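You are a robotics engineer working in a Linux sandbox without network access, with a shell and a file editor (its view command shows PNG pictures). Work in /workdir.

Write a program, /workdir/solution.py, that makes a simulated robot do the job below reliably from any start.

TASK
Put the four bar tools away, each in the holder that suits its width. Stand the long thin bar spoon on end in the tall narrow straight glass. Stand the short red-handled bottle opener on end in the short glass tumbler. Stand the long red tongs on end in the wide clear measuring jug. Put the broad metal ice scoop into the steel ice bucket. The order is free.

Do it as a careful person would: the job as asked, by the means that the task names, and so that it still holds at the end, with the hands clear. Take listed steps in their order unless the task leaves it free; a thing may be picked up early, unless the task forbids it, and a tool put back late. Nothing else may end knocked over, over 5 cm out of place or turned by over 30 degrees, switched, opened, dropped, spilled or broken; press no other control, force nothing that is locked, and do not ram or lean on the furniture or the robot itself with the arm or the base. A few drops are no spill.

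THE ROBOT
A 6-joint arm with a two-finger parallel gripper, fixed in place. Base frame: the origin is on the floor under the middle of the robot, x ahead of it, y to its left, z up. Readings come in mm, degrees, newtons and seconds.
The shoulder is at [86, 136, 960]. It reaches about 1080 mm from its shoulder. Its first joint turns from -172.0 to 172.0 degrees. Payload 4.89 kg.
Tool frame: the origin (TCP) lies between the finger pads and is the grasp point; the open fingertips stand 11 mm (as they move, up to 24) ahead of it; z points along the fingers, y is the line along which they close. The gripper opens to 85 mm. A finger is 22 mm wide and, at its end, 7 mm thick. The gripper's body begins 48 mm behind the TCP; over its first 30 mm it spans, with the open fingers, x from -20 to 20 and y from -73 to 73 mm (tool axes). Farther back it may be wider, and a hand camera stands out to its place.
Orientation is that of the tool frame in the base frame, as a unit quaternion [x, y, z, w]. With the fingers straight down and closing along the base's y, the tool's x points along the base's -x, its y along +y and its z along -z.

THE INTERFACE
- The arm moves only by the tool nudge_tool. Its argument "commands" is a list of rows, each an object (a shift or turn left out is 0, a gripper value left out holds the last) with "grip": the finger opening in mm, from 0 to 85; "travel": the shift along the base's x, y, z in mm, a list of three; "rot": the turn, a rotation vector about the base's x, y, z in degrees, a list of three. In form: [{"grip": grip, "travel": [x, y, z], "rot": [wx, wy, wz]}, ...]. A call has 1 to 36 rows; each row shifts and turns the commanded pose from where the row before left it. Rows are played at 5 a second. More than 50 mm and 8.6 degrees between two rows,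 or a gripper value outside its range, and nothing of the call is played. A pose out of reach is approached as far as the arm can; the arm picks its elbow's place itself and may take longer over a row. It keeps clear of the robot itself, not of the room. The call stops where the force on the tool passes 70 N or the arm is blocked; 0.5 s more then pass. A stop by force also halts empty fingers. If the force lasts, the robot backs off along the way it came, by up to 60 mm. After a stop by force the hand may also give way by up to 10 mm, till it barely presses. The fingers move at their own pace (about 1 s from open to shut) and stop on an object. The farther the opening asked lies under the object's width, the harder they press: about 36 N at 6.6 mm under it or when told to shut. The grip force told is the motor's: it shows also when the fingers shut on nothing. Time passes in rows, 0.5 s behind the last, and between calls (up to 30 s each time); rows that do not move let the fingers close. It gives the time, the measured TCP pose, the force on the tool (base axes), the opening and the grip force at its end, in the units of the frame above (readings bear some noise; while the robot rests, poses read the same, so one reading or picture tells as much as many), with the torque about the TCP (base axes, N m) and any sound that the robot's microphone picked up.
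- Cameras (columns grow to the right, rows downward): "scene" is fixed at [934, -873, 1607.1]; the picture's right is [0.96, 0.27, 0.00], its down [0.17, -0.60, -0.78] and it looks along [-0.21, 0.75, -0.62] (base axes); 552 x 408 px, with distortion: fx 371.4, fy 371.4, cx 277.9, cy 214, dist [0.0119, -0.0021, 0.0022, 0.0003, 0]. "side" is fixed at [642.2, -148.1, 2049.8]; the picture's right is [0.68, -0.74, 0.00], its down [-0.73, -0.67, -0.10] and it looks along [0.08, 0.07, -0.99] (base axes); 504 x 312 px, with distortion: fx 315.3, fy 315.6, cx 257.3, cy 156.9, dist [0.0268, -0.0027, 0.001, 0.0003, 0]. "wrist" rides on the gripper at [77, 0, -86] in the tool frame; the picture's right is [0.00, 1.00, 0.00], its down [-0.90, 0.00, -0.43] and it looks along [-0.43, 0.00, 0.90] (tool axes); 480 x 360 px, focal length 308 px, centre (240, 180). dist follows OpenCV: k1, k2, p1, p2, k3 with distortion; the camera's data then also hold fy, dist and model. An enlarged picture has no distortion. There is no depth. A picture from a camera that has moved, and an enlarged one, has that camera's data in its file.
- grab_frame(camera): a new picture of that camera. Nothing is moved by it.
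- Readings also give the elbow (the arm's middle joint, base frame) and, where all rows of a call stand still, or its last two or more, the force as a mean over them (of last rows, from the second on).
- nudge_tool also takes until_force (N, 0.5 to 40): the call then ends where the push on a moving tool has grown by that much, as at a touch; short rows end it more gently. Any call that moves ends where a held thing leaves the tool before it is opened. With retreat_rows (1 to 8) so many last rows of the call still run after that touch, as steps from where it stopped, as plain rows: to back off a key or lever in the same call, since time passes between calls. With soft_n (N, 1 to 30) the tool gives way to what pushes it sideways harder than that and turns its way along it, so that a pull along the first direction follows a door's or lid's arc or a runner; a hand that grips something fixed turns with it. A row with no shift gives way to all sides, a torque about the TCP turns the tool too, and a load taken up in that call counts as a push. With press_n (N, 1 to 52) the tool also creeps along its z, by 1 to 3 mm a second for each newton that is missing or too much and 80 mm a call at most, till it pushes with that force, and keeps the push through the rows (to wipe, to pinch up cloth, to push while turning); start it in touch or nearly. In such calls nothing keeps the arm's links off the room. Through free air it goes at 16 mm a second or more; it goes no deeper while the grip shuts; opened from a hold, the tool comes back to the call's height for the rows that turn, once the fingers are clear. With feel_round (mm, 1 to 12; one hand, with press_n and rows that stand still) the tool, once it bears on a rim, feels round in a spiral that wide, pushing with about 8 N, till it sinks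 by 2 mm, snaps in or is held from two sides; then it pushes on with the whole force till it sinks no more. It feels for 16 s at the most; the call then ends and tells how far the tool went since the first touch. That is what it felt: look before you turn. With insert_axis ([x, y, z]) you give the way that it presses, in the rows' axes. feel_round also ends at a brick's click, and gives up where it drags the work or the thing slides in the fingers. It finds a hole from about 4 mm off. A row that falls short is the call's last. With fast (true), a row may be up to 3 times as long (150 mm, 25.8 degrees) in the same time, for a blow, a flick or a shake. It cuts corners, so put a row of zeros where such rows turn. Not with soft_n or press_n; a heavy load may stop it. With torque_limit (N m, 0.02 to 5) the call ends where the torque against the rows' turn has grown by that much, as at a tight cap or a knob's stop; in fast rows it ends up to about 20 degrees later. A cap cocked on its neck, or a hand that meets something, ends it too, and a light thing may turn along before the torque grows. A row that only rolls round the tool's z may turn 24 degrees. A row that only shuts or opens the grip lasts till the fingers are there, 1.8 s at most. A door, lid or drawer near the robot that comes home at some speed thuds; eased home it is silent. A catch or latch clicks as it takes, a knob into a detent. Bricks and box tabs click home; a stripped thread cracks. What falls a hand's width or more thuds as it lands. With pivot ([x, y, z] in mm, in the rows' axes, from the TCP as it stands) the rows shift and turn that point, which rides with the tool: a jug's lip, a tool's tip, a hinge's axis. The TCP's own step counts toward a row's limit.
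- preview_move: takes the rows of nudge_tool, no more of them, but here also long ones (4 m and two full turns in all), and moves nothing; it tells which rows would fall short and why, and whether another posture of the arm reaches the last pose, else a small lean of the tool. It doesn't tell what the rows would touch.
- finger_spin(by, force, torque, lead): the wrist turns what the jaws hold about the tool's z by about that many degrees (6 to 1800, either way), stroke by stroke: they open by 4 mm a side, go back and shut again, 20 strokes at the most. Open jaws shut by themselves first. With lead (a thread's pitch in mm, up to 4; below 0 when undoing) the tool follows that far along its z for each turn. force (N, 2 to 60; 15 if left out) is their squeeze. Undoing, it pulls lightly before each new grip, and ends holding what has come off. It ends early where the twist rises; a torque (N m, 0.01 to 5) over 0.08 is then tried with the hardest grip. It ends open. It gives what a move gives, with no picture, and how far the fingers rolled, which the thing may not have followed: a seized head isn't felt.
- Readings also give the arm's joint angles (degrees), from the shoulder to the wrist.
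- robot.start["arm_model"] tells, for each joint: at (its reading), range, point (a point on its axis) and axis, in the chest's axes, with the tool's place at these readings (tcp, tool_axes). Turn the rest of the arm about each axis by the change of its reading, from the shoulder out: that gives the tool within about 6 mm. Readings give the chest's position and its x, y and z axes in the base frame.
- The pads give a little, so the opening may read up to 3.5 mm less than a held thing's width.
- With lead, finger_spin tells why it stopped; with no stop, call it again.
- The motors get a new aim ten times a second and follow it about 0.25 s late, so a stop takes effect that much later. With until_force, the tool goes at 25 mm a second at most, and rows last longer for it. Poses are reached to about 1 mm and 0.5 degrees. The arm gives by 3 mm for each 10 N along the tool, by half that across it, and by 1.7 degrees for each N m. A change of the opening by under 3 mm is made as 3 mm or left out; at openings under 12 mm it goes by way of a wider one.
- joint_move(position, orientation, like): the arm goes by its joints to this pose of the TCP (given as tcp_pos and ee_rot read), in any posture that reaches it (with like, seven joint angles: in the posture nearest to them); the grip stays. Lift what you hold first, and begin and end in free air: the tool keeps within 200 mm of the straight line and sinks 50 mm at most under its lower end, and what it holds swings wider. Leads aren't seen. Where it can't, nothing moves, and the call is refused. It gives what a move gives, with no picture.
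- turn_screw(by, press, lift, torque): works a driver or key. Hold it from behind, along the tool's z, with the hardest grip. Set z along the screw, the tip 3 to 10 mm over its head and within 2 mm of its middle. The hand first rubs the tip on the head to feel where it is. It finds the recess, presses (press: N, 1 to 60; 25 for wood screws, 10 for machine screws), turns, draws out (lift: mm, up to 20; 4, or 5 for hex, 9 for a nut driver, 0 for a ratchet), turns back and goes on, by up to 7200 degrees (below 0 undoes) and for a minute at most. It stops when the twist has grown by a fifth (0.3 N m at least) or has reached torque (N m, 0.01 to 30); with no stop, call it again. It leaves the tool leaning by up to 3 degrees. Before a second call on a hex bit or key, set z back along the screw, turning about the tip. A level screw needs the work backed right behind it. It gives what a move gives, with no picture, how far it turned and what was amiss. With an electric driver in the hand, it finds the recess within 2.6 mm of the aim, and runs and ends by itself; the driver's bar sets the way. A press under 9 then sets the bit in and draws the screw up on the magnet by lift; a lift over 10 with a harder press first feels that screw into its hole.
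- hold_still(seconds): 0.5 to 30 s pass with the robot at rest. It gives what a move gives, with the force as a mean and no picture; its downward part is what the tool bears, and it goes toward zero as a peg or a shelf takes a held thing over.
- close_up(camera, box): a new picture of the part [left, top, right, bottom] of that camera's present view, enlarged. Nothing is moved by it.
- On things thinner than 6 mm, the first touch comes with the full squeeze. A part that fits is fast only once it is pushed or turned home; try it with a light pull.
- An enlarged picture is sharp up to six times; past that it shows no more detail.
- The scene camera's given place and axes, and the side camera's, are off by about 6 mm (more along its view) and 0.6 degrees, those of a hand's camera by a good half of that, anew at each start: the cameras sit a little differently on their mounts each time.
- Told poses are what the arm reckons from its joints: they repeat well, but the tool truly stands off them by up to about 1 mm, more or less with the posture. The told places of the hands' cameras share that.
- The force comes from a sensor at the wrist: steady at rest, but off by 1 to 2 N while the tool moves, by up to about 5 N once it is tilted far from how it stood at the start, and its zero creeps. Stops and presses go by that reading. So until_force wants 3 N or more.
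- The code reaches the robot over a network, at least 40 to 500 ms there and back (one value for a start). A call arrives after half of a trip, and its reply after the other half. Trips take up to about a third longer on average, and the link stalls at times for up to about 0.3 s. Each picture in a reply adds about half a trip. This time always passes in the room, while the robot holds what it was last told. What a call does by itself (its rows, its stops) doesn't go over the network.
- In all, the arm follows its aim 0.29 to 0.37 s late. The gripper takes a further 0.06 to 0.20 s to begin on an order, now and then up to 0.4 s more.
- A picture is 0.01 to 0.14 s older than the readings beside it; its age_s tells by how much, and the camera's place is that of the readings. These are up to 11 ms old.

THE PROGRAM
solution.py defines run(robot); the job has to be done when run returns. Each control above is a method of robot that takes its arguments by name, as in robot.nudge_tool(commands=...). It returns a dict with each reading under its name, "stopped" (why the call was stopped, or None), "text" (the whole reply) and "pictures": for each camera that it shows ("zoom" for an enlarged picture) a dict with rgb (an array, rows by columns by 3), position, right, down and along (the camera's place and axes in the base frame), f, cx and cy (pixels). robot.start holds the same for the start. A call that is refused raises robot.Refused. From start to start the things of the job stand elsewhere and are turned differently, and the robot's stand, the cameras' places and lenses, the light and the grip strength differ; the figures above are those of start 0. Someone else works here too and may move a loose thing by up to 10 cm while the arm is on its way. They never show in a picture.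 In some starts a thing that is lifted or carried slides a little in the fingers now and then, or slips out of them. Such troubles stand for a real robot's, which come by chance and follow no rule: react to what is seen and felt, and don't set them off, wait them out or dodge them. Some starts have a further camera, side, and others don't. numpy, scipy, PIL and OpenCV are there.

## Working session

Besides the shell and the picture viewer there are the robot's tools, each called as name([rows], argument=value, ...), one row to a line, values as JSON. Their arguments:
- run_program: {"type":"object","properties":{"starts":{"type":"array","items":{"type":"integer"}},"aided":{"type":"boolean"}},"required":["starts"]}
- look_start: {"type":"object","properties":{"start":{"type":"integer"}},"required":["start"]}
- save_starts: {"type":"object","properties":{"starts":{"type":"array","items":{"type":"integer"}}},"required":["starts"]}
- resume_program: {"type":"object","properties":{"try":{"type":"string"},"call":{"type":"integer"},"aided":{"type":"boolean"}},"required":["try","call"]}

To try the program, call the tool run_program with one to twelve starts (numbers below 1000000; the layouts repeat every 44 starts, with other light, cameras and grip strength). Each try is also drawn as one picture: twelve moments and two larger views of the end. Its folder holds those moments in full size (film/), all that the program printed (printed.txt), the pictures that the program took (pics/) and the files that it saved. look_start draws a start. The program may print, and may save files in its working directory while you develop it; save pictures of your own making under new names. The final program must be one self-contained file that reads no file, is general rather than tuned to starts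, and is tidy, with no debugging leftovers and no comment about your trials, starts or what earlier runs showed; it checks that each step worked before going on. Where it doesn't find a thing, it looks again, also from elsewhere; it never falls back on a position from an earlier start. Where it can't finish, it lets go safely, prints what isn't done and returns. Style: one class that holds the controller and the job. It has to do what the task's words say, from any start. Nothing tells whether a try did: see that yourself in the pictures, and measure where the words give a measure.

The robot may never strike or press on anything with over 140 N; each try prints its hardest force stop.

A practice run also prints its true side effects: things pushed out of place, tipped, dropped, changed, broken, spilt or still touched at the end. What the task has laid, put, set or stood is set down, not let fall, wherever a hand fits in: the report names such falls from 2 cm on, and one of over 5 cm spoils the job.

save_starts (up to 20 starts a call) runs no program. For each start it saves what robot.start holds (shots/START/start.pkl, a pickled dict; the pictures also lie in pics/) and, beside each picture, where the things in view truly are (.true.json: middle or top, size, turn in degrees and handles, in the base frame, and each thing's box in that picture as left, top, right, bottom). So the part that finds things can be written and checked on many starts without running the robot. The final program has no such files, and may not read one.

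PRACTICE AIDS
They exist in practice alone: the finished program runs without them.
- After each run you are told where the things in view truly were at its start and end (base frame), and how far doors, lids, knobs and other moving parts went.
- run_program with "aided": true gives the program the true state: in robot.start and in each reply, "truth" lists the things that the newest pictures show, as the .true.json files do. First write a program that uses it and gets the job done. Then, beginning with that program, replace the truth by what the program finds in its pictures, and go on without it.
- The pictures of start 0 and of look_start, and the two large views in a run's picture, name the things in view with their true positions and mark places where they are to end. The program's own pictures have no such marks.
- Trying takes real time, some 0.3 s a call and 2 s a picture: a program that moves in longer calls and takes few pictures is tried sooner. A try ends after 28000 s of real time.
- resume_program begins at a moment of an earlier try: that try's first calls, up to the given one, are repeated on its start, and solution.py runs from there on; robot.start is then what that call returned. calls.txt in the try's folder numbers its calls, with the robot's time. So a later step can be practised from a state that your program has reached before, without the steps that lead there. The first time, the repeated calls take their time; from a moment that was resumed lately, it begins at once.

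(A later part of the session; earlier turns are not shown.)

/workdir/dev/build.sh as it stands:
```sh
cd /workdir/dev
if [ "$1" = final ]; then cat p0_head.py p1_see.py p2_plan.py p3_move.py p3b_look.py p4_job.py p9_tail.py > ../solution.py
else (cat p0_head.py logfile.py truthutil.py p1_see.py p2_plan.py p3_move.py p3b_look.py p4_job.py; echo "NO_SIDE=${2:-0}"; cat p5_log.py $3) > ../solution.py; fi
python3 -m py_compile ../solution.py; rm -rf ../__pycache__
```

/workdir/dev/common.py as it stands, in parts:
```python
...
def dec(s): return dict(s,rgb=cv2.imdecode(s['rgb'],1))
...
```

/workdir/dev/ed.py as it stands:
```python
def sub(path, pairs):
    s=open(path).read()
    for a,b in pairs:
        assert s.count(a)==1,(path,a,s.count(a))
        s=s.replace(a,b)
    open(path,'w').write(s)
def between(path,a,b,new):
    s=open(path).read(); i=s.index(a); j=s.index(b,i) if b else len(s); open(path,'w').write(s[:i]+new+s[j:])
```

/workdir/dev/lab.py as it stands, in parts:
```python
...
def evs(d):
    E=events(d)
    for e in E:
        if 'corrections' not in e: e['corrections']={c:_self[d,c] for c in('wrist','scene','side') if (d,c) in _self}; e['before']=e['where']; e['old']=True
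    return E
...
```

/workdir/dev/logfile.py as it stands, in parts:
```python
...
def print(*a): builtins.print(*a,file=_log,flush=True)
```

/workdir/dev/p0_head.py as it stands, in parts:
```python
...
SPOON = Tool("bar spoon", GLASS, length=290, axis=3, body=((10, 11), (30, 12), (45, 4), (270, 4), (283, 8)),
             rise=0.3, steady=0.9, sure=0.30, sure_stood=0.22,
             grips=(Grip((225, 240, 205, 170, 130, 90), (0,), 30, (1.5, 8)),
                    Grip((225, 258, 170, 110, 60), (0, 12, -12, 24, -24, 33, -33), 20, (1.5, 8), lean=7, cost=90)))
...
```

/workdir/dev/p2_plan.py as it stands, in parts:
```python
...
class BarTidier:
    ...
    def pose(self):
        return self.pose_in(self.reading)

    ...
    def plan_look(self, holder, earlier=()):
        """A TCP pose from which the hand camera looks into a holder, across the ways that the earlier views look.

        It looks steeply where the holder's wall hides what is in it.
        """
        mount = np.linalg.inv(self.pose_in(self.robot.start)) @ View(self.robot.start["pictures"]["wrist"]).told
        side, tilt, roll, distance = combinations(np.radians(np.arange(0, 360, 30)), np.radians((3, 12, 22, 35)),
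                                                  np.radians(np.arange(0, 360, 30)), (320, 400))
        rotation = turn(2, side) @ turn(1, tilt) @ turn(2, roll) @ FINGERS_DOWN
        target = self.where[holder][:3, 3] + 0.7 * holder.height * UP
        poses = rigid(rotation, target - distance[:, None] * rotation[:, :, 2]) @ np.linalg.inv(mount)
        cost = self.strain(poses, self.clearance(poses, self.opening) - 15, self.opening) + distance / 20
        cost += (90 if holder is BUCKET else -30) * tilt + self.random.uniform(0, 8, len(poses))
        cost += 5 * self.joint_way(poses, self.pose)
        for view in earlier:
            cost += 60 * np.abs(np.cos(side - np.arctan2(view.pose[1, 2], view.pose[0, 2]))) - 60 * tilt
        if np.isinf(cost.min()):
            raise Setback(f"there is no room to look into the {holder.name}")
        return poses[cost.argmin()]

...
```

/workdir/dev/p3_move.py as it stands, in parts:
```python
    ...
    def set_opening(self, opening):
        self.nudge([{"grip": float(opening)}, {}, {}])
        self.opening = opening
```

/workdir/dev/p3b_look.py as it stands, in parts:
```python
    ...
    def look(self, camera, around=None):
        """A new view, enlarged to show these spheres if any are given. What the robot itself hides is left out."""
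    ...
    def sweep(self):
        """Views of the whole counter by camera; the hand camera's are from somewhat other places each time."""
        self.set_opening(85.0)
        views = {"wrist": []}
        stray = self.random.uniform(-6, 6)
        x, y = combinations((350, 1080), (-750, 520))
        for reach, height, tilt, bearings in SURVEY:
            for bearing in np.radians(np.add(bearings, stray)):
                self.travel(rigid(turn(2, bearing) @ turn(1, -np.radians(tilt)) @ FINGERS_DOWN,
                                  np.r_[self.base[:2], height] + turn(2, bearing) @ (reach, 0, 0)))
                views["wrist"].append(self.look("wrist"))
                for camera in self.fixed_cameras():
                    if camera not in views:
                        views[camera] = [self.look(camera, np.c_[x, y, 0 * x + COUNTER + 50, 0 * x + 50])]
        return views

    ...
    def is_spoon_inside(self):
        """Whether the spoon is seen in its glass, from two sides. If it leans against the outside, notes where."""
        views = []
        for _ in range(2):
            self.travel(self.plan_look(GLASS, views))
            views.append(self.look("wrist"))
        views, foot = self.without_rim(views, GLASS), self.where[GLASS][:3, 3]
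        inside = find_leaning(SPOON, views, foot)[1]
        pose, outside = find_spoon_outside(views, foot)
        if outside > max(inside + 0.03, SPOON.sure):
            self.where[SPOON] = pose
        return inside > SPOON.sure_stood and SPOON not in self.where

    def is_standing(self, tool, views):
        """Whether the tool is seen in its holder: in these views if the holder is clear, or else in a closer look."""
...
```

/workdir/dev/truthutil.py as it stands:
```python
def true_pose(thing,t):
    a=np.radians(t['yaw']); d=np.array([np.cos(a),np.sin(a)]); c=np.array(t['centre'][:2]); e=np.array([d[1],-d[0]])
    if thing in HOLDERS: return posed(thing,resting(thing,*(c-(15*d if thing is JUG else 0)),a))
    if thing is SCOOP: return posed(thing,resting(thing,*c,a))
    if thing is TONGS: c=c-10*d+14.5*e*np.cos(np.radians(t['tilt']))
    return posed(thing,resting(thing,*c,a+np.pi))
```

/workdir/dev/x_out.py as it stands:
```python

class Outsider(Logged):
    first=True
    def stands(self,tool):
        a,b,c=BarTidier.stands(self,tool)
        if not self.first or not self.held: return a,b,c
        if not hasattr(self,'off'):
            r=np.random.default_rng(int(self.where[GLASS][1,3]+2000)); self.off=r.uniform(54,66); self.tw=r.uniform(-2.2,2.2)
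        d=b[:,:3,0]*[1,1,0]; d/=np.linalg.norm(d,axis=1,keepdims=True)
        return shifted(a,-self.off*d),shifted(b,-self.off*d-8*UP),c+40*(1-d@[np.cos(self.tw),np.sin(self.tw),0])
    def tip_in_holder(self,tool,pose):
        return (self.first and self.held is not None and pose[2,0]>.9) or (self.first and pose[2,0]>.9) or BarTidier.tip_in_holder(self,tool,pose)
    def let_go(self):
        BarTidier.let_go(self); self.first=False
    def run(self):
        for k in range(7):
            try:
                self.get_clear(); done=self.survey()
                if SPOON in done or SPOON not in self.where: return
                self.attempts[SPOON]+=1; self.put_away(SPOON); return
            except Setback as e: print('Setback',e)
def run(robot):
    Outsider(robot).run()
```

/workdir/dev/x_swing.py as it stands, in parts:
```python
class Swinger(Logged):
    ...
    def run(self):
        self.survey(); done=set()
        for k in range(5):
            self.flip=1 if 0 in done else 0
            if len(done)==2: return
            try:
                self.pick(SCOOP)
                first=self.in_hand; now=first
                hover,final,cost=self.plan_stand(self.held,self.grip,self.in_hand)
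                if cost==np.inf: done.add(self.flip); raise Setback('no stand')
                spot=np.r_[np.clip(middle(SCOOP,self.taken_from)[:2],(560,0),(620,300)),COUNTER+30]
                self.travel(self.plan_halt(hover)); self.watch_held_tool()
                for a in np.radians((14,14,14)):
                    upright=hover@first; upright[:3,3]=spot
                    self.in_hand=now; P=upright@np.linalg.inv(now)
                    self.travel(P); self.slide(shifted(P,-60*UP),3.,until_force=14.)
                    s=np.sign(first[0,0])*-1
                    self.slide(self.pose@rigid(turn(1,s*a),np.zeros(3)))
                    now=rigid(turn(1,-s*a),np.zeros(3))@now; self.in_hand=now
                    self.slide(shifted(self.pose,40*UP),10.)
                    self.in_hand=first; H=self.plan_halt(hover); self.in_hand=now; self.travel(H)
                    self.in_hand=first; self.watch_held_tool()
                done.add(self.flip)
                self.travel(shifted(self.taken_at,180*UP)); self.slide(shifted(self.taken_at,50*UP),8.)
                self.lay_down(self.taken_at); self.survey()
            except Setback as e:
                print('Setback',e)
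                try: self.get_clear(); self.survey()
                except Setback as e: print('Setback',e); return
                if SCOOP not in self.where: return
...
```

```bash
cd /workdir/dev; grep -n -B8 "did not arrive" ../runs/026_start5/log.txt | cut -c1-150; cat > s_two.py <<'E'
from lab import *
rows=[]
for d in sys.argv[1:]:
    for e in evs(d):
        if e['tag']=='after' and e['truth']['bar spoon']['centre'][2]>900:
            S=[s for s in e['shots'] if s['camera']=='wrist'][-2:]
            rows.append(np.hstack([dec(s)['rgb'] for s in S]))
            print(d,[ (np.round(s['position']),np.round(s['along'],2)) for s in S])
rows=rows[:6]
while len(rows)%2: rows.append(rows[0]*0)
im=np.vstack([np.hstack(rows[i:i+2]) for i in range(0,len(rows),2)])
cv2.imwrite('m.png',im[...,::-1])
E
python3 s_two.py 026_start2 026_start5
```

```text
78-  255.0 8r  p[ 753.   95. 1350.] F[1.1, 0.1, 1.8] g84.7 
79-  258.0 8r  p[ 749. -125. 1350.] F[1.2, 0.3, 1.8] g84.7 
80-  261.0 8r  p[ 676. -331. 1350.] F[0.7, 0.0, 1.5] g84.7 
81-  264.0 8r  p[ 544. -506. 1350.] F[0.0, 0.2, 0.9] g84.7 
82-  266.8 7r  p[ 386. -620. 1350.] F[-0.4, 0.4, 0.5] g84.7 
83-  279.0 11r  p[ 607. -423. 1210.] F[0.0, -0.2, 0.6] g84.7 
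84-  284.7 22r  p[ 776. -353. 1123.] F[-3.4, 0.0, -1.9] g84.7 
85-# 285 survey None glass:1 mbler:1 g jug:1 ucket:1 pener:1 scoop:4 tongs:3 spoon:- mem314 cpu61 | find_again(glass) 0.48 find_again(mbler) 0.49 find
86:Setback the arm did not arrive (None)
026_start2 [(array([ 639., -313., 1217.]), array([ 0.58, -0.  , -0.82])), (array([ 822.,  -83., 1283.]), array([ 0.  , -0.58, -0.82]))]
026_start2 [(array([ 625., -197., 1284.]), array([ 0.5 , -0.28, -0.82])), (array([ 731., -472., 1217.]), array([ 0.29,  0.49, -0.82]))]
026_start2 [(array([ 664., -222., 1216.]), array([ 0.5 , -0.28, -0.82])), (array([ 708., -512., 1283.]), array([ 0.29,  0.5 , -0.82]))]
026_start5 [(array([ 569., -399., 1217.]), array([ 0.5 , -0.29, -0.82])), (array([ 613., -690., 1282.]), array([ 0.29,  0.5 , -0.82]))]
026_start5 [(array([ 529., -377., 1282.]), array([ 0.5 , -0.29, -0.82])), (array([ 842., -294., 1283.]), array([-0.28, -0.5 , -0.82]))]
026_start5 [(array([ 544., -493., 1216.]), array([ 0.57,  0.01, -0.82])), (array([ 727., -263., 1283.]), array([ 0.  , -0.57, -0.82]))]
```

View /workdir/dev/m.png

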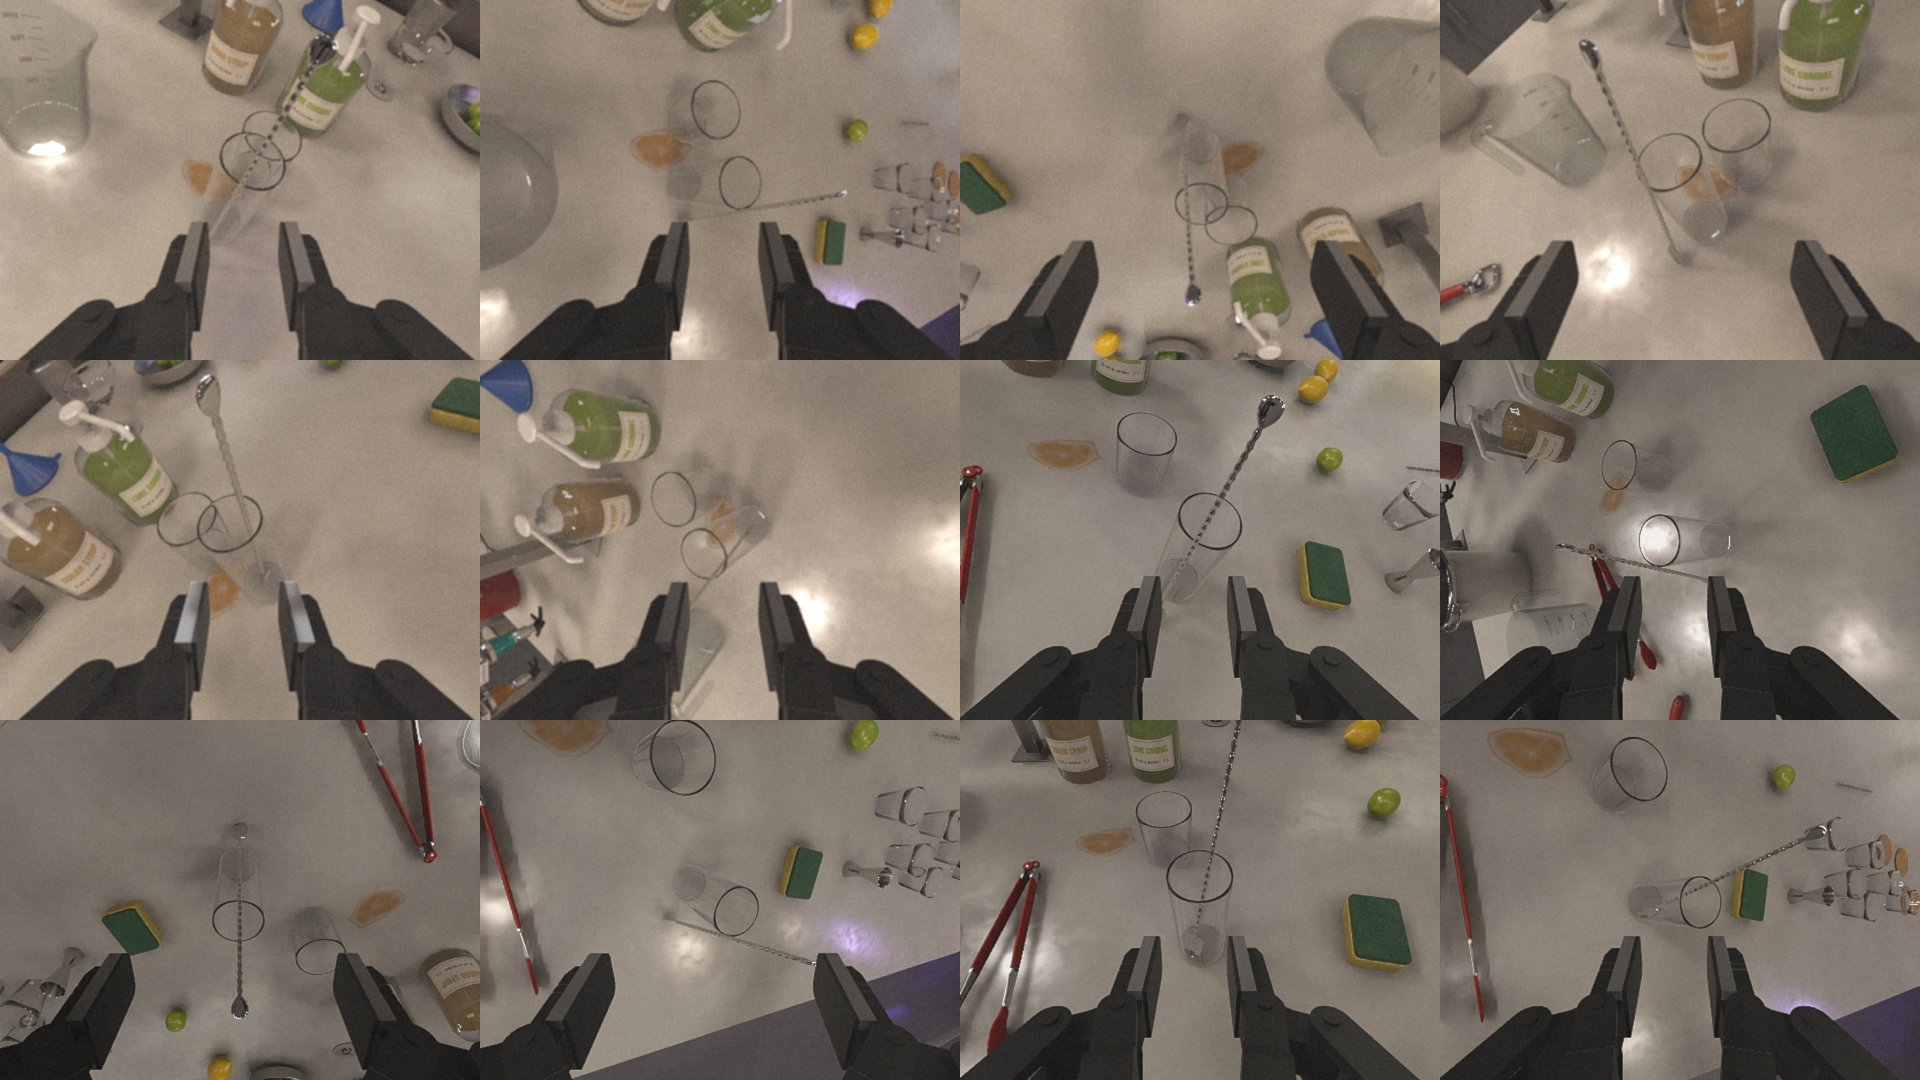

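```bash
cd /workdir/dev; cat > /tmp/e1.py <<'E'
from ed import *
sub('p2_plan.py',[
('''            cost += 60 * np.abs(np.cos(side - np.arctan2(view.pose[1, 2], view.pose[0, 2]))) - 60 * tilt
''','''            cost += 200 * np.maximum(rotation[:, :, 2] @ view.pose[:3, 2] - 0.75, 0)
'''),
('looks into a holder, across the ways that the earlier views look.','looks into a holder, from another side than the earlier views.')])
sub('p3b_look.py',[
('''from two sides. If''','''from three sides. If'''),
('''        views = []
        for _ in range(2):
''','''        self.set_opening(85.0)
        views = []
        for _ in range(3):
'''),
('max(inside + 0.03, SPOON.sure)','max(inside + 0.03, SPOON.sure_stood)')])
sub('x_out.py',[('''                if SPOON in done or''','''                if not k: self.is_standing(SPOON,[])
                if SPOON in done or'''),('self.off=r.uniform(54,66)','self.off=r.uniform(52,60)'),('range(7)','range(5)')])
E
PYTHONPATH=. python3 /tmp/e1.py; sh build.sh dev 1 x_out.py; echo ok
```

```text
ok
```

run_program(starts=[2,12,7,14,16,19,26,30], aided=true)

```text
start 2: the program ran to its end; ended at 254 s after 129 calls; force stops 0; side effects: none; picture: runs/027_start2/film.png
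truly, at the start (base frame, mm): bar spoon middle [574.0, -350.0, 854.0], turned -144.0 degrees; tall glass middle [823.0, -313.0, 925.0], turned 90.0 degrees; bottle opener middle [551.0, -35.0, 862.0], turned -35.0 degrees; tumbler middle [922.0, -319.0, 896.0], turned -177.0 degrees; tongs middle [429.0, 265.0, 865.0], turned -60.0 degrees; measuring jug middle [807.0, -50.0, 922.0], turned 138.0 degrees; ice scoop middle [602.0, 324.0, 871.0], turned -85.0 degrees; ice bucket middle [783.0, 393.0, 945.0], turned -1.0 degrees
truly, at the end (base frame, mm): bar spoon middle [796.0, -311.0, 1007.0], turned -3.0 degrees; tall glass middle [823.0, -313.0, 925.0], turned 90.0 degrees; bottle opener middle [551.0, -35.0, 862.0], turned -35.0 degrees; tumbler middle [922.0, -319.0, 896.0], turned -177.0 degrees; tongs middle [429.0, 265.0, 865.0], turned -60.0 degrees; measuring jug middle [807.0, -50.0, 922.0], turned 138.0 degrees; ice scoop middle [602.0, 324.0, 871.0], turned -85.0 degrees; ice bucket middle [783.0, 393.0, 945.0], turned -1.0 degrees; lime cordial pump middle [1069.0, -350.0, 1040.0], slid to -0.0 (shut 0.0, open 18.0); sponge middle [690.0, -670.0, 866.0]; sugar syrup pump middle [1069.0, -200.0, 1040.0], slid to -0.0 (shut 0.0, open 18.0)
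truly, parts that move: ice bucket handle turns from 93 (shut) to -93 (open) degrees: 93 at the start, 93 to 93 on the way, 93 at the end; sugar syrup pump slides from 0 (shut) to 18 (open) mm: -0 at the start, -0 to -0 on the way, -0 at the end; lime cordial pump slides from 0 (shut) to 18 (open) mm: -0 at the start, -0 to -0 on the way, -0 at the end; gantry curacao push bar slides from 0 (shut) to 12 (open) mm: -0 at the start, -0 to -0 on the way, -0 at the end; bar power switch turns from 0 (shut) to 90 (open) degrees: 90 at the start, 90 to 90 on the way, 90 at the end

start 12: the program ran to its end; ended at 270 s after 131 calls; force stops 0; side effects: none; picture: runs/027_start12/film.png
truly, at the start (base frame, mm): bar spoon middle [681.0, -370.0, 854.0], turned 132.0 degrees; tall glass middle [1013.0, -422.0, 925.0], turned 94.0 degrees; bottle opener middle [529.0, -187.0, 862.0], turned 173.0 degrees; tumbler middle [959.0, -293.0, 896.0], turned -144.0 degrees; tongs middle [600.0, -38.0, 865.0], turned 141.0 degrees; measuring jug middle [846.0, -34.0, 922.0], turned -17.0 degrees; ice scoop middle [572.0, 321.0, 871.0], turned -120.0 degrees; ice bucket middle [968.0, 317.0, 945.0], turned 10.0 degrees
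truly, at the end (base frame, mm): bar spoon middle [991.0, -407.0, 999.0], turned -38.0 degrees; tall glass middle [1013.0, -422.0, 925.0], turned 94.0 degrees; bottle opener middle [529.0, -187.0, 862.0], turned 173.0 degrees; tumbler middle [959.0, -293.0, 896.0], turned -144.0 degrees; tongs middle [600.0, -38.0, 865.0], turned 141.0 degrees; measuring jug middle [846.0, -34.0, 922.0], turned -17.0 degrees; ice scoop middle [572.0, 321.0, 871.0], turned -120.0 degrees; ice bucket middle [968.0, 317.0, 945.0], turned 10.0 degrees; sponge middle [790.0, -670.0, 866.0]; lime cordial pump middle [1169.0, -350.0, 1040.0], slid to -0.0 (shut 0.0, open 18.0); lime cordial jar middle [1190.0, -350.0, 932.0], turned -90.0 degrees; lime middle [1044.0, -766.0, 873.0]; sugar syrup pump middle [1169.0, -200.0, 1040.0], slid to -0.0 (shut 0.0, open 18.0); jigger middle [790.0, -830.0, 894.0], turned -90.0 degrees
truly, parts that move: ice bucket handle turns from 93 (shut) to -93 (open) degrees: 93 at the start, 93 to 93 on the way, 93 at the end; lime cordial pump slides from 0 (shut) to 18 (open) mm: -0 at the start, -0 to -0 on the way, -0 at the end; sugar syrup pump slides from 0 (shut) to 18 (open) mm: -0 at the start, -0 to -0 on the way, -0 at the end; gantry curacao push bar slides from 0 (shut) to 12 (open) mm: -0 at the start, -0 to -0 on the way, -0 at the end

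start 7: the program ran to its end; ended at 511 s after 254 calls; force stops 0; side effects: tumbler was pushed out of place; picture: runs/027_start7/film.png
truly, at the start (base frame, mm): bar spoon middle [532.0, -462.0, 854.0], turned 0.0 degrees; tall glass middle [966.0, -377.0, 925.0], turned -114.0 degrees; bottle opener middle [531.0, -317.0, 862.0], turned -66.0 degrees; tumbler middle [716.0, -364.0, 896.0], turned -92.0 degrees; tongs middle [523.0, -134.0, 863.0], turned -20.0 degrees; measuring jug middle [902.0, -181.0, 922.0], turned -55.0 degrees; ice scoop middle [563.0, 230.0, 871.0], turned -36.0 degrees; ice bucket middle [931.0, 240.0, 945.0], turned 121.0 degrees
truly, at the end (base frame, mm): bar spoon middle [940.0, -374.0, 1000.0], turned 6.0 degrees; tall glass middle [966.0, -377.0, 925.0], turned -114.0 degrees; bottle opener middle [531.0, -317.0, 862.0], turned -66.0 degrees; tumbler middle [770.0, -402.0, 896.0], turned -88.0 degrees; tongs middle [523.0, -134.0, 863.0], turned -20.0 degrees; measuring jug middle [902.0, -181.0, 922.0], turned -55.0 degrees; ice scoop middle [563.0, 230.0, 871.0], turned -36.0 degrees; ice bucket middle [931.0, 240.0, 945.0], turned 121.0 degrees; sugar syrup pump middle [1119.0, -250.0, 1040.0], slid to -0.0 (shut 0.0, open 18.0); lime cordial pump middle [1119.0, -400.0, 1040.0], slid to -0.0 (shut 0.0, open 18.0); gantry curacao push bar middle [1124.0, -20.0, 1019.0], slid to -0.0 (shut 0.0, open 12.0); sugar syrup jar middle [1140.0, -250.0, 932.0], turned -90.0 degrees; lime cordial jar middle [1140.0, -400.0, 932.0], turned -90.0 degrees
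truly, parts that move: ice bucket handle turns from 93 (shut) to -93 (open) degrees: 93 at the start, 93 to 93 on the way, 93 at the end; lime cordial pump slides from 0 (shut) to 18 (open) mm: -0 at the start, -0 to -0 on the way, -0 at the end; sugar syrup pump slides from 0 (shut) to 18 (open) mm: -0 at the start, -0 to -0 on the way, -0 at the end; gantry curacao push bar slides from 0 (shut) to 12 (open) mm: -0 at the start, -0 to -0 on the way, -0 at the end; bar power switch turns from 0 (shut) to 90 (open) degrees: 90 at the start, 90 to 90 on the way, 90 at the end

start 14: the program ran to its end; ended at 439 s after 217 calls; force stops 0; side effects: none; picture: runs/027_start14/film.png
truly, at the start (base frame, mm): bar spoon middle [814.0, -437.0, 854.0], turned 56.0 degrees; tall glass middle [1032.0, -393.0, 925.0], turned 136.0 degrees; bottle opener middle [862.0, -167.0, 862.0], turned -111.0 degrees; tumbler middle [991.0, -251.0, 896.0], turned -98.0 degrees; tongs middle [778.0, -3.0, 865.0], turned -1.0 degrees; measuring jug middle [1097.0, -37.0, 922.0], turned -80.0 degrees; ice scoop middle [687.0, 208.0, 871.0], turned -121.0 degrees; ice bucket middle [995.0, 374.0, 945.0], turned 96.0 degrees
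truly, at the end (base frame, mm): bar spoon middle [1151.0, -465.0, 854.0], turned 172.0 degrees; tall glass middle [1032.0, -393.0, 925.0], turned 136.0 degrees; bottle opener middle [862.0, -167.0, 862.0], turned -111.0 degrees; tumbler middle [991.0, -251.0, 896.0], turned -98.0 degrees; tongs middle [778.0, -3.0, 865.0], turned -1.0 degrees; measuring jug middle [1097.0, -37.0, 922.0], turned -80.0 degrees; ice scoop middle [687.0, 208.0, 871.0], turned -121.0 degrees; ice bucket middle [995.0, 374.0, 945.0], turned 96.0 degrees; sugar syrup pump middle [1169.0, -200.0, 1040.0], slid to -0.0 (shut 0.0, open 18.0); lime cordial pump middle [1169.0, -350.0, 1040.0], slid to -0.0 (shut 0.0, open 18.0); sugar syrup jar middle [1190.0, -200.0, 932.0], turned -90.0 degrees; lime cordial jar middle [1190.0, -350.0, 932.0], turned -90.0 degrees; gantry curacao push bar middle [1174.0, 30.0, 1019.0], slid to -0.0 (shut 0.0, open 12.0)
truly, parts that move: lime cordial pump slides from 0 (shut) to 18 (open) mm: -0 at the start, -0 to -0 on the way, -0 at the end; sugar syrup pump slides from 0 (shut) to 18 (open) mm: -0 at the start, -0 to -0 on the way, -0 at the end; gantry curacao push bar slides from 0 (shut) to 12 (open) mm: -0 at the start, -0 to -0 on the way, -0 at the end; bar power switch turns from 0 (shut) to 90 (open) degrees: 90 at the start, 90 to 90 on the way, 90 at the end

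start 16: the program ran to its end; ended at 265 s after 128 calls; force stops 0; side effects: none; picture: runs/027_start16/film.png
truly, at the start (base frame, mm): bar spoon middle [511.0, -521.0, 854.0], turned 124.0 degrees; tall glass middle [820.0, -604.0, 925.0], turned -90.0 degrees; bottle opener middle [715.0, -435.0, 862.0], turned 3.0 degrees; tumbler middle [975.0, -460.0, 896.0], turned -42.0 degrees; tongs middle [526.0, -229.0, 865.0], turned -157.0 degrees; measuring jug middle [871.0, -265.0, 922.0], turned 130.0 degrees; ice scoop middle [658.0, -28.0, 871.0], turned 63.0 degrees; ice bucket middle [892.0, 42.0, 945.0], turned 122.0 degrees
truly, at the end (base frame, mm): bar spoon middle [795.0, -615.0, 1007.0], turned 22.0 degrees; tall glass middle [820.0, -604.0, 925.0], turned -90.0 degrees; bottle opener middle [715.0, -435.0, 862.0], turned 3.0 degrees; tumbler middle [975.0, -460.0, 896.0], turned -42.0 degrees; tongs middle [526.0, -229.0, 865.0], turned -157.0 degrees; measuring jug middle [871.0, -265.0, 922.0], turned 130.0 degrees; ice scoop middle [658.0, -28.0, 871.0], turned 63.0 degrees; ice bucket middle [892.0, 42.0, 945.0], turned 122.0 degrees; sponge middle [740.0, -720.0, 866.0]; jigger middle [740.0, -880.0, 894.0], turned -90.0 degrees
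truly, parts that move: ice bucket handle turns from 93 (shut) to -93 (open) degrees: 93 at the start, 93 to 93 on the way, 93 at the end; lime cordial pump slides from 0 (shut) to 18 (open) mm: -0 at the start, -0 to -0 on the way, -0 at the end; sugar syrup pump slides from 0 (shut) to 18 (open) mm: -0 at the start, -0 to -0 on the way, -0 at the end; bar power switch turns from 0 (shut) to 90 (open) degrees: 90 at the start, 90 to 90 on the way, 90 at the end

start 19: the program ran to its end; ended at 294 s after 128 calls; force stops 0; side effects: none; picture: runs/027_start19/film.png
truly, at the start (base frame, mm): bar spoon middle [601.0, -178.0, 854.0], turned -160.0 degrees; tall glass middle [640.0, -329.0, 925.0], turned -114.0 degrees; bottle opener middle [542.0, 7.0, 862.0], turned -84.0 degrees; tumbler middle [679.0, -43.0, 896.0], turned 89.0 degrees; tongs middle [585.0, 132.0, 865.0], turned 0.0 degrees; measuring jug middle [842.0, 132.0, 922.0], turned -10.0 degrees; ice scoop middle [522.0, 296.0, 871.0], turned 125.0 degrees; ice bucket middle [958.0, 369.0, 945.0], turned 15.0 degrees
truly, at the end (base frame, mm): bar spoon middle [619.0, -346.0, 1000.0], turned 36.0 degrees; tall glass middle [640.0, -329.0, 925.0], turned -114.0 degrees; bottle opener middle [542.0, 7.0, 862.0], turned -84.0 degrees; tumbler middle [679.0, -43.0, 896.0], turned 89.0 degrees; tongs middle [585.0, 132.0, 865.0], turned 0.0 degrees; measuring jug middle [842.0, 132.0, 922.0], turned -10.0 degrees; ice scoop middle [522.0, 296.0, 871.0], turned 125.0 degrees; ice bucket middle [958.0, 369.0, 945.0], turned 15.0 degrees
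truly, parts that move: ice bucket handle turns from 93 (shut) to -93 (open) degrees: 93 at the start, 93 to 93 on the way, 93 at the end; sugar syrup pump slides from 0 (shut) to 18 (open) mm: -0 at the start, -0 to -0 on the way, -0 at the end; lime cordial pump slides from 0 (shut) to 18 (open) mm: -0 at the start, -0 to -0 on the way, -0 at the end

start 26: the program ran to its end; ended at 261 s after 129 calls; force stops 0; side effects: none; picture: runs/027_start26/film.png
truly, at the start (base frame, mm): bar spoon middle [517.0, -91.0, 854.0], turned 148.0 degrees; tall glass middle [681.0, -345.0, 925.0], turned -62.0 degrees; bottle opener middle [767.0, 7.0, 862.0], turned 112.0 degrees; tumbler middle [897.0, -32.0, 896.0], turned -64.0 degrees; tongs middle [627.0, 205.0, 865.0], turned -138.0 degrees; measuring jug middle [969.0, 228.0, 922.0], turned -135.0 degrees; ice scoop middle [522.0, 440.0, 871.0], turned -110.0 degrees; ice bucket middle [889.0, 469.0, 945.0], turned 82.0 degrees
truly, at the end (base frame, mm): bar spoon middle [693.0, -368.0, 999.0], turned 118.0 degrees; tall glass middle [681.0, -345.0, 925.0], turned -62.0 degrees; bottle opener middle [767.0, 7.0, 862.0], turned 112.0 degrees; tumbler middle [897.0, -32.0, 896.0], turned -64.0 degrees; tongs middle [627.0, 205.0, 865.0], turned -138.0 degrees; measuring jug middle [969.0, 228.0, 922.0], turned -135.0 degrees; ice scoop middle [522.0, 440.0, 871.0], turned -110.0 degrees; ice bucket middle [889.0, 469.0, 945.0], turned 82.0 degrees
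truly, parts that move: sugar syrup pump slides from 0 (shut) to 18 (open) mm: -0 at the start, -0 to -0 on the way, -0 at the end; lime cordial pump slides from 0 (shut) to 18 (open) mm: -0 at the start, -0 to -0 on the way, -0 at the end; bar power switch turns from 0 (shut) to 90 (open) degrees: 90 at the start, 90 to 90 on the way, 90 at the end

start 30: the program ran to its end; ended at 269 s after 131 calls; force stops 0; side effects: none; picture: runs/027_start30/film.png
truly, at the start (base frame, mm): bar spoon middle [371.0, -592.0, 854.0], turned -59.0 degrees; tall glass middle [542.0, -648.0, 925.0], turned -142.0 degrees; bottle opener middle [448.0, -257.0, 862.0], turned 34.0 degrees; tumbler middle [588.0, -240.0, 896.0], turned 29.0 degrees; tongs middle [421.0, -79.0, 865.0], turned -149.0 degrees; measuring jug middle [802.0, -283.0, 922.0], turned 11.0 degrees; ice scoop middle [380.0, 141.0, 871.0], turned -76.0 degrees; ice bucket middle [909.0, 147.0, 945.0], turned 16.0 degrees
truly, at the end (base frame, mm): bar spoon middle [563.0, -664.0, 999.0], turned 146.0 degrees; tall glass middle [542.0, -648.0, 925.0], turned -142.0 degrees; bottle opener middle [448.0, -257.0, 862.0], turned 34.0 degrees; tumbler middle [588.0, -240.0, 896.0], turned 29.0 degrees; tongs middle [421.0, -79.0, 865.0], turned -149.0 degrees; measuring jug middle [802.0, -283.0, 922.0], turned 11.0 degrees; ice scoop middle [380.0, 141.0, 871.0], turned -76.0 degrees; ice bucket middle [909.0, 147.0, 945.0], turned 16.0 degrees; sponge middle [640.0, -870.0, 866.0]
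truly, parts that move: ice bucket handle turns from 93 (shut) to -93 (open) degrees: 93 at the start, 93 to 93 on the way, 93 at the end; gantry gin push bar slides from 0 (shut) to 12 (open) mm: -0 at the start, -0 to -0 on the way, -0 at the end; gantry whisky push bar slides from 0 (shut) to 12 (open) mm: -0 at the start, -0 to -0 on the way, -0 at the end; gantry curacao push bar slides from 0 (shut) to 12 (open) mm: -0 at the start, -0 to -0 on the way, -0 at the end; lime cordial pump slides from 0 (shut) to 18 (open) mm: -0 at the start, -0 to -0 on the way, -0 at the end; bar power switch turns from 0 (shut) to 90 (open) degrees: 90 at the start, 90 to 90 on the way, 90 at the end; sugar syrup pump slides from 0 (shut) to 18 (open) mm: -0 at the start, -0 to -0 on the way, -0 at the end
```

```bash
cd /workdir/runs; for d in 027_*; do echo "=== $d"; grep -E 'after|Setback|held|Trace|Error' $d/log.txt | sed -E 's/find_again\([a-z ]*\) [0-9.]* //g; s/find\([a-z ]*\) [0-9.]* //g' | cut -c1-170; done
```

```text
=== 027_start12
# 79 after spoon False true [681.0, -370.0, 854.0] | find_leaning(spoon) 0.10 outside 0.18 at [1005. -457.  993.]
# 105 held spoon tip shift [-1. -0. 14.] holder 0 true c [144.  -0.   2.] h [187.  -0.   2.] | find_held(spoon) 0.24
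# 108 held spoon tip shift [0. 0. 0.] holder 0 true c [145.  -0.   3.] h [188.  -0.   2.] | find_held(spoon) 0.36
# 120 held spoon tip shift [ 0. -0. -1.] holder 0 true c [139.   0.   1.] h [183.   0.   1.] | find_held(spoon) 0.32
# 139 after spoon False true [979.0, -423.0, 994.0] | find_leaning(spoon) 0.18 outside 0.29 at [ 979. -426.  993.]
Setback the bar spoon is not seen in the tall glass
# 207 after spoon False true [979.0, -423.0, 994.0] | find_leaning(spoon) 0.17 outside 0.28 at [ 978. -426.  993.]
# 237 held spoon tip shift [0. 0. 2.] holder 0 true c [146.  -1.   1.] h [190.   0.   0.] | find_held(spoon) 0.29
# 239 held spoon tip shift [-0.  0.  1.] holder 0 true c [146.  -0.   3.] h [189.  -1.   2.] | find_held(spoon) 0.35
# 251 held spoon tip shift [ 1.  0. -0.] holder 0 true c [146.  -1.   3.] h [191.   0.   2.] | find_held(spoon) 0.30
# 270 after spoon True true [991.0, -407.0, 999.0] | find_leaning(spoon) 0.30 outside 0.19 at [ 984. -442.  998.]
=== 027_start14
# 85 after spoon False true [814.0, -437.0, 854.0] | find_leaning(spoon) 0.20 outside 0.36 at [1080. -361.  966.]
Setback there is no room to take the bar spoon
# 176 held spoon tip shift [ 0.  0. -2.] holder 0 true c [144.   0.   0.] h [187.   1.   0.] | find_held(spoon) 0.27
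# 178 held spoon tip shift [-0.  0. -0.] holder 0 true c [144.  -1.   0.] h [187.   0.  -0.] | find_held(spoon) 0.29
# 191 held spoon tip shift [ 1. -0. 17.] holder 0 true c [145.   0.   8.] h [188.   0.   5.] | find_held(spoon) 0.30
# 210 after spoon False true [1151.0, -465.0, 854.0] | find_leaning(spoon) 0.15 outside 0.27 at [1076. -363.  975.]
Setback the bar spoon is not seen in the tall glass
# 281 after spoon False true [1151.0, -465.0, 854.0] | find_leaning(spoon) 0.17 outside 0.27 at [1076. -416.  973.]
Setback there is no room to take the bar spoon
# 360 after spoon False true [1151.0, -465.0, 854.0] | find_leaning(spoon) 0.16 outside 0.27 at [1077. -363.  973.]
Setback there is no room to take the bar spoon
# 439 after spoon False true [1151.0, -465.0, 854.0] | find_leaning(spoon) 0.16 outside 0.27 at [1079. -362.  966.]
Setback there is no room to take the bar spoon
=== 027_start16
# 80 after spoon False true [511.0, -521.0, 854.0] | find_leaning(spoon) 0.13 outside 0.17 at [ 784. -600.  999.]
# 107 held spoon tip shift [-0. -0. -2.] holder 0 true c [147.   0.  -1.] h [190.   1.  -2.] | find_held(spoon) 0.40
# 119 held spoon tip shift [ 0. -0. -2.] holder 0 true c [148.   0.  -2.] h [191.  -0.  -2.] | find_held(spoon) 0.26
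# 139 after spoon False true [790.0, -622.0, 994.0] | find_leaning(spoon) 0.23 outside 0.31 at [ 789. -624.  994.]
Setback the bar spoon is not seen in the tall glass
# 207 after spoon False true [790.0, -622.0, 994.0] | find_leaning(spoon) 0.22 outside 0.31 at [ 789. -623.  990.]
# 235 held spoon tip shift [ 0. -0.  1.] holder 0 true c [149.   0.  -0.] h [192.   1.   0.] | find_held(spoon) 0.39
# 246 held spoon tip shift [ 2. -0. -3.] holder 0 true c [151.  -4.   0.] h [194.  -3.   0.] | find_held(spoon) 0.26
# 265 after spoon True true [795.0, -615.0, 1007.0] | find_leaning(spoon) 0.29 outside 0.22 at [ 849. -585.  993.]
=== 027_start19
# 90 after spoon False true [601.0, -178.0, 854.0] | find_leaning(spoon) 0.13 outside 0.13 at [ 615. -304.  995.]
# 124 held spoon tip shift [ 1. -0. -3.] holder 0 true c [146.  -0.  -0.] h [189.  -1.   0.] | find_held(spoon) 0.35
# 138 held spoon tip shift [-0.  0.  0.] holder 0 true c [146.  -0.   0.] h [189.  -1.   1.] | find_held(spoon) 0.27
# 156 after spoon False true [610.0, -347.0, 993.0] | find_leaning(spoon) 0.22 outside 0.41 at [ 611. -346.  997.]
Setback the bar spoon is not seen in the tall glass
# 229 after spoon False true [610.0, -347.0, 993.0] | find_leaning(spoon) 0.28 outside 0.41 at [ 610. -344.  996.]
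# 259 held spoon tip shift [ 0. -0. -1.] holder 0 true c [142.  -0.   0.] h [185.   1.  -1.] | find_held(spoon) 0.22
# 270 held spoon tip shift [ 2. -0. -3.] holder 0 true c [139.   0.  -1.] h [182.   1.  -1.] | find_held(spoon) 0.20
# 293 after spoon True true [619.0, -346.0, 1000.0] | find_leaning(spoon) 0.36 outside 0.18 at [ 613. -307.  989.]
=== 027_start2
# 76 after spoon False true [574.0, -350.0, 854.0] | find_leaning(spoon) 0.18 outside 0.20 at [ 790. -320.  990.]
# 101 held spoon tip shift [ 0. -0.  1.] holder 0 true c [144.  -1.  -0.] h [187.  -1.  -0.] | find_held(spoon) 0.30
# 113 held spoon tip shift [-0.  0.  5.] holder 0 true c [143.  -1.   1.] h [186.  -1.   0.] | find_held(spoon) 0.24
# 132 after spoon False true [792.0, -297.0, 994.0] | find_leaning(spoon) 0.18 outside 0.31 at [ 793. -297.  990.]
Setback the bar spoon is not seen in the tall glass
# 195 after spoon False true [792.0, -297.0, 994.0] | find_leaning(spoon) 0.15 outside 0.35 at [ 792. -297.  991.]
# 221 held spoon tip shift [-0.  0. -1.] holder 0 true c [148.  -2.   1.] h [191.  -1.   0.] | find_held(spoon) 0.27
# 224 held spoon tip shift [0. 0. 4.] holder 0 true c [148.   1.   4.] h [191.   1.   4.] | find_held(spoon) 0.27
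# 234 held spoon tip shift [-0.  0. -1.] holder 0 true c [147.   0.   3.] h [190.   0.   2.] | find_held(spoon) 0.27
# 254 after spoon True true [796.0, -311.0, 1007.0] | find_leaning(spoon) 0.31 outside 0.18 at [ 790. -319.  997.]
=== 027_start26
# 77 after spoon False true [517.0, -91.0, 854.0] | find_leaning(spoon) 0.13 outside 0.16 at [ 649. -361.  991.]
# 103 held spoon tip shift [-0. -0. -1.] holder 0 true c [146.  -1.   1.] h [189.  -1.   1.] | find_held(spoon) 0.41
# 108 held spoon tip shift [ 1. -0. -6.] holder 0 true c [146.  -0.   1.] h [190.  -1.   3.] | find_held(spoon) 0.31
# 120 held spoon tip shift [-1.  0. -7.] holder 0 true c [145.  -1.  -2.] h [189.  -1.   1.] | find_held(spoon) 0.20
# 140 after spoon False true [662.0, -316.0, 994.0] | find_leaning(spoon) 0.25 outside 0.40 at [ 662. -315.  992.]
Setback the bar spoon is not seen in the tall glass
# 204 after spoon False true [662.0, -316.0, 994.0] | find_leaning(spoon) 0.24 outside 0.38 at [ 661. -316.  994.]
# 231 held spoon tip shift [ 0. -0. -2.] holder 0 true c [146.  -1.  -1.] h [189.  -0.  -1.] | find_held(spoon) 0.18
# 242 held spoon tip shift [-0.  0.  1.] holder 0 true c [146.  -0.  -1.] h [189.  -0.  -1.] | find_held(spoon) 0.16
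# 261 after spoon True true [693.0, -368.0, 999.0] | find_leaning(spoon) 0.34 outside 0.23 at [ 697. -380.  991.]
=== 027_start30
# 77 after spoon False true [371.0, -592.0, 854.0] | find_leaning(spoon) 0.14 outside 0.16 at [ 509. -636.  993.]
# 104 held spoon tip shift [ 0.  0. -3.] holder 0 true c [145.  -0.   0.] h [189.   0.  -0.] | find_held(spoon) 0.35
# 107 held spoon tip shift [-0.  0. -1.] holder 0 true c [145.  -0.   0.] h [189.   1.   0.] | find_held(spoon) 0.34
# 119 held spoon tip shift [-0. -0. -1.] holder 0 true c [145.  -0.   0.] h [188.   0.   0.] | find_held(spoon) 0.26
# 139 after spoon False true [561.0, -677.0, 993.0] | find_leaning(spoon) 0.17 outside 0.44 at [ 560. -679.  991.]
Setback the bar spoon is not seen in the tall glass
# 204 after spoon False true [561.0, -677.0, 993.0] | find_leaning(spoon) 0.17 outside 0.42 at [ 562. -679.  991.]
# 234 held spoon tip shift [0. 0. 2.] holder 0 true c [146.  -1.  -1.] h [190.  -1.  -1.] | find_held(spoon) 0.42
# 238 held spoon tip shift [ 0.  0. -1.] holder 0 true c [147.  -1.  -1.] h [190.  -1.  -0.] | find_held(spoon) 0.42
# 249 held spoon tip shift [1. 0. 0.] holder 0 true c [148.  -1.  -1.] h [191.  -1.  -0.] | find_held(spoon) 0.30
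# 269 after spoon True true [563.0, -664.0, 999.0] | find_leaning(spoon) 0.37 outside 0.19 at [ 569. -676.  992.]
=== 027_start7
# 84 after spoon False true [532.0, -462.0, 854.0] | find_leaning(spoon) 0.17 outside 0.18 at [1021. -379.  973.]
Setback the bar spoon is not where it was seen
  188.7 35r  p[ 555. -645. 1026.] F[-2.0, -0.2, -1.4] g0.0 stopped in row 19: the held thing left t
Setback the bar spoon slipped out of the fingers
# 276 held spoon tip shift [ 1.  0. -1.] holder 0 true c [142.  -1.  -2.] h [185.  -0.  -2.] | find_held(spoon) 0.29
# 279 held spoon tip shift [0. 0. 0.] holder 0 true c [141.  -0.  -2.] h [185.  -0.  -2.] | find_held(spoon) 0.13
# 291 held spoon tip shift [3. 0. 1.] holder 0 true c [144.  -1.  -2.] h [187.  -1.  -2.] | find_held(spoon) 0.15
# 311 after spoon False true [949.0, -408.0, 993.0] | find_leaning(spoon) 0.25 outside 0.28 at [ 953. -412.  998.]
Setback the bar spoon is not seen in the tall glass
# 381 after spoon False true [949.0, -408.0, 993.0] | find_leaning(spoon) 0.26 outside 0.32 at [ 957. -413.  993.]
Setback there is no room to take the bar spoon
# 451 after spoon False true [949.0, -408.0, 993.0] | find_leaning(spoon) 0.16 outside 0.24 at [ 953. -412.  996.]
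# 478 held spoon tip shift [-0.  0. -1.] holder 0 true c [142.   3.   7.] h [187.   6.  11.] | find_held(spoon) 0.18
# 481 held spoon tip shift [0. 0. 0.] holder 0 true c [143.   4.   7.] h [186.   6.  11.] | find_held(spoon) 0.11
# 492 held spoon tip shift [ 0.  0. -3.] holder 0 true c [142.   1.   4.] h [185.   4.   8.] | find_held(spoon) 0.16
# 510 after spoon True true [940.0, -374.0, 1000.0] | find_leaning(spoon) 0.33 outside 0.16 at [1016. -397.  969.]
```

```bash
cd /workdir/runs; grep -n -B7 -A3 'MOVED tumbler' 027_start7/log.txt | cut -c1-200; grep -n -E 'MOVED|==' 027_start7/log.txt | cut -c1-150
```

```text
143-  444.6 14r  p[ 785. -406. 1183.] F[-1.9, 2.7, -1.8] g85.1 
144-  447.3 7r  p[ 863. -261. 1202.] F[-2.0, 0.8, -2.4] g85.1 
145-  450.6 11r  p[ 837. -452. 1107.] F[-2.2, 2.9, -2.0] g85.1 
146-# 451 after spoon False true [949.0, -408.0, 993.0] | find_again(glass) 0.40 find_again(mbler) 0.54 find_again(g jug) 0.46 find_again(ucket) 0.39 find(tongs) 0.66 find(scoop) 0.51 find(pener) 0.76
147-# 451 survey None glass:3 mbler:2 g jug:3 ucket:2 pener:3 scoop:3 tongs:1 spoon:322[z146 p-85 r0 tilt86] mem300 cpu106 | find(spoon) 0.35 find_tumbled(spoon) 0.27
148-  458.8 3r  p[ 836. -452. 1108.] F[-2.1, 2.6, -2.0] g29.9 
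149-  464.2 22r  p[ 879. -353. 1083.] F[-7.0, 1.9, -1.6] g29.9 
150:  MOVED tumbler [ 54. -37.   0.] to [770.0, -401.0, 896.0] yaw -92.0->-89.0 tilt 0
151-  469.2 21r 4.0 p[ 959. -412. 1076.] F[-7.5, 2.2, -2.2] g29.9 
152-  MOVED bar spoon [-4. -1.  1.] to [945.0, -409.0, 994.0] yaw -110.0->-83.0 tilt 90
153-  471.1 3r  p[ 959. -412. 1079.] F[-7.8, 1.5, 1.5] g2.4 
26:  MOVED bar spoon [  8. -73.   0.] to [540.0, -535.0, 854.0] yaw 0.0->-1.0 tilt 0
57:== bar spoon u 241.0 a 0.0 U lean -0.0 family 0 w 4.0
85:== bar spoon u 240.0 a 0.0 U lean 0.0 family 0 w 4.0
94:  MOVED bar spoon [ 2.  5. -1.] to [949.0, -408.0, 993.0] yaw -108.0->-110.0 tilt 86
150:  MOVED tumbler [ 54. -37.   0.] to [770.0, -401.0, 896.0] yaw -92.0->-89.0 tilt 0
152:  MOVED bar spoon [-4. -1.  1.] to [945.0, -409.0, 994.0] yaw -110.0->-83.0 tilt 90
163:  MOVED bar spoon [-5. -7. -1.] to [952.0, -397.0, 1006.0] yaw 47.0->49.0 tilt 101
165:  MOVED bar spoon [-12.  23.  -6.] to [940.0, -374.0, 1000.0] yaw 49.0->6.0 tilt 110
```

```bash
cd /workdir/runs/027_start7; ls . film | head -40; tail -32 calls.txt | cut -c1-220; ls pics | tail -12; sed -n 153,158p log.txt
```

```text
.:
calls.txt
data.pkl
film
film.png
log.txt
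pics
printed.txt
solution.py

film:
00_0s.png
01_25s.png
02_40s.png
03_88s.png
04_114s.png
05_145s.png
06_176s.png
07_226s.png
08_288s.png
09_358s.png
10_421s.png
11_511s.png
223 431.9 s grab_frame
224 440.8 s nudge_tool
225 444.6 s nudge_tool
226 444.7 s grab_frame
227 447.3 s nudge_tool
228 447.4 s grab_frame
229 450.6 s nudge_tool
230 450.8 s grab_frame
231 458.8 s nudge_tool
232 464.2 s nudge_tool
233 469.2 s nudge_tool
234 471.1 s nudge_tool
235 475.7 s nudge_tool
236 478.3 s nudge_tool
237 478.4 s close_up
238 481.1 s nudge_tool
239 481.2 s close_up
240 482.4 s nudge_tool
241 489.4 s nudge_tool
242 491.9 s nudge_tool
243 492.0 s close_up
244 493.9 s nudge_tool
245 496.9 s nudge_tool
246 497.0 s grab_frame
247 497.2 s close_up
248 499.4 s nudge_tool
249 504.8 s nudge_tool
250 505.0 s grab_frame
251 507.5 s nudge_tool
252 507.6 s grab_frame
253 510.4 s nudge_tool
254 510.6 s grab_frame
280_zoom.json
280_zoom.png
284_wrist.json
284_wrist.png
285_zoom.json
285_zoom.png
288_wrist.json
288_wrist.png
290_wrist.json
290_wrist.png
292_wrist.json
292_wrist.png
  471.1 3r  p[ 959. -412. 1079.] F[-7.8, 1.5, 1.5] g2.4 
  475.7 19r  p[ 959. -413. 1257.] F[-7.4, 2.1, -2.4] g2.0 
  478.3 6r  p[ 823. -415. 1254.] F[-6.8, 2.3, -2.5] g2.0 
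# 478 held spoon tip shift [-0.  0. -1.] holder 0 true c [142.   3.   7.] h [187.   6.  11.] | find_again(glass) 0.46 find_held(spoon) 0.18
  481.1 6r  p[ 964. -417. 1256.] F[-7.5, 2.4, -2.5] g2.0 
# 481 held spoon tip shift [0. 0. 0.] holder 0 true c [143.   4.   7.] h [186.   6.  11.] | find_again(glass) 0.45 find_held(spoon) 0.11
```

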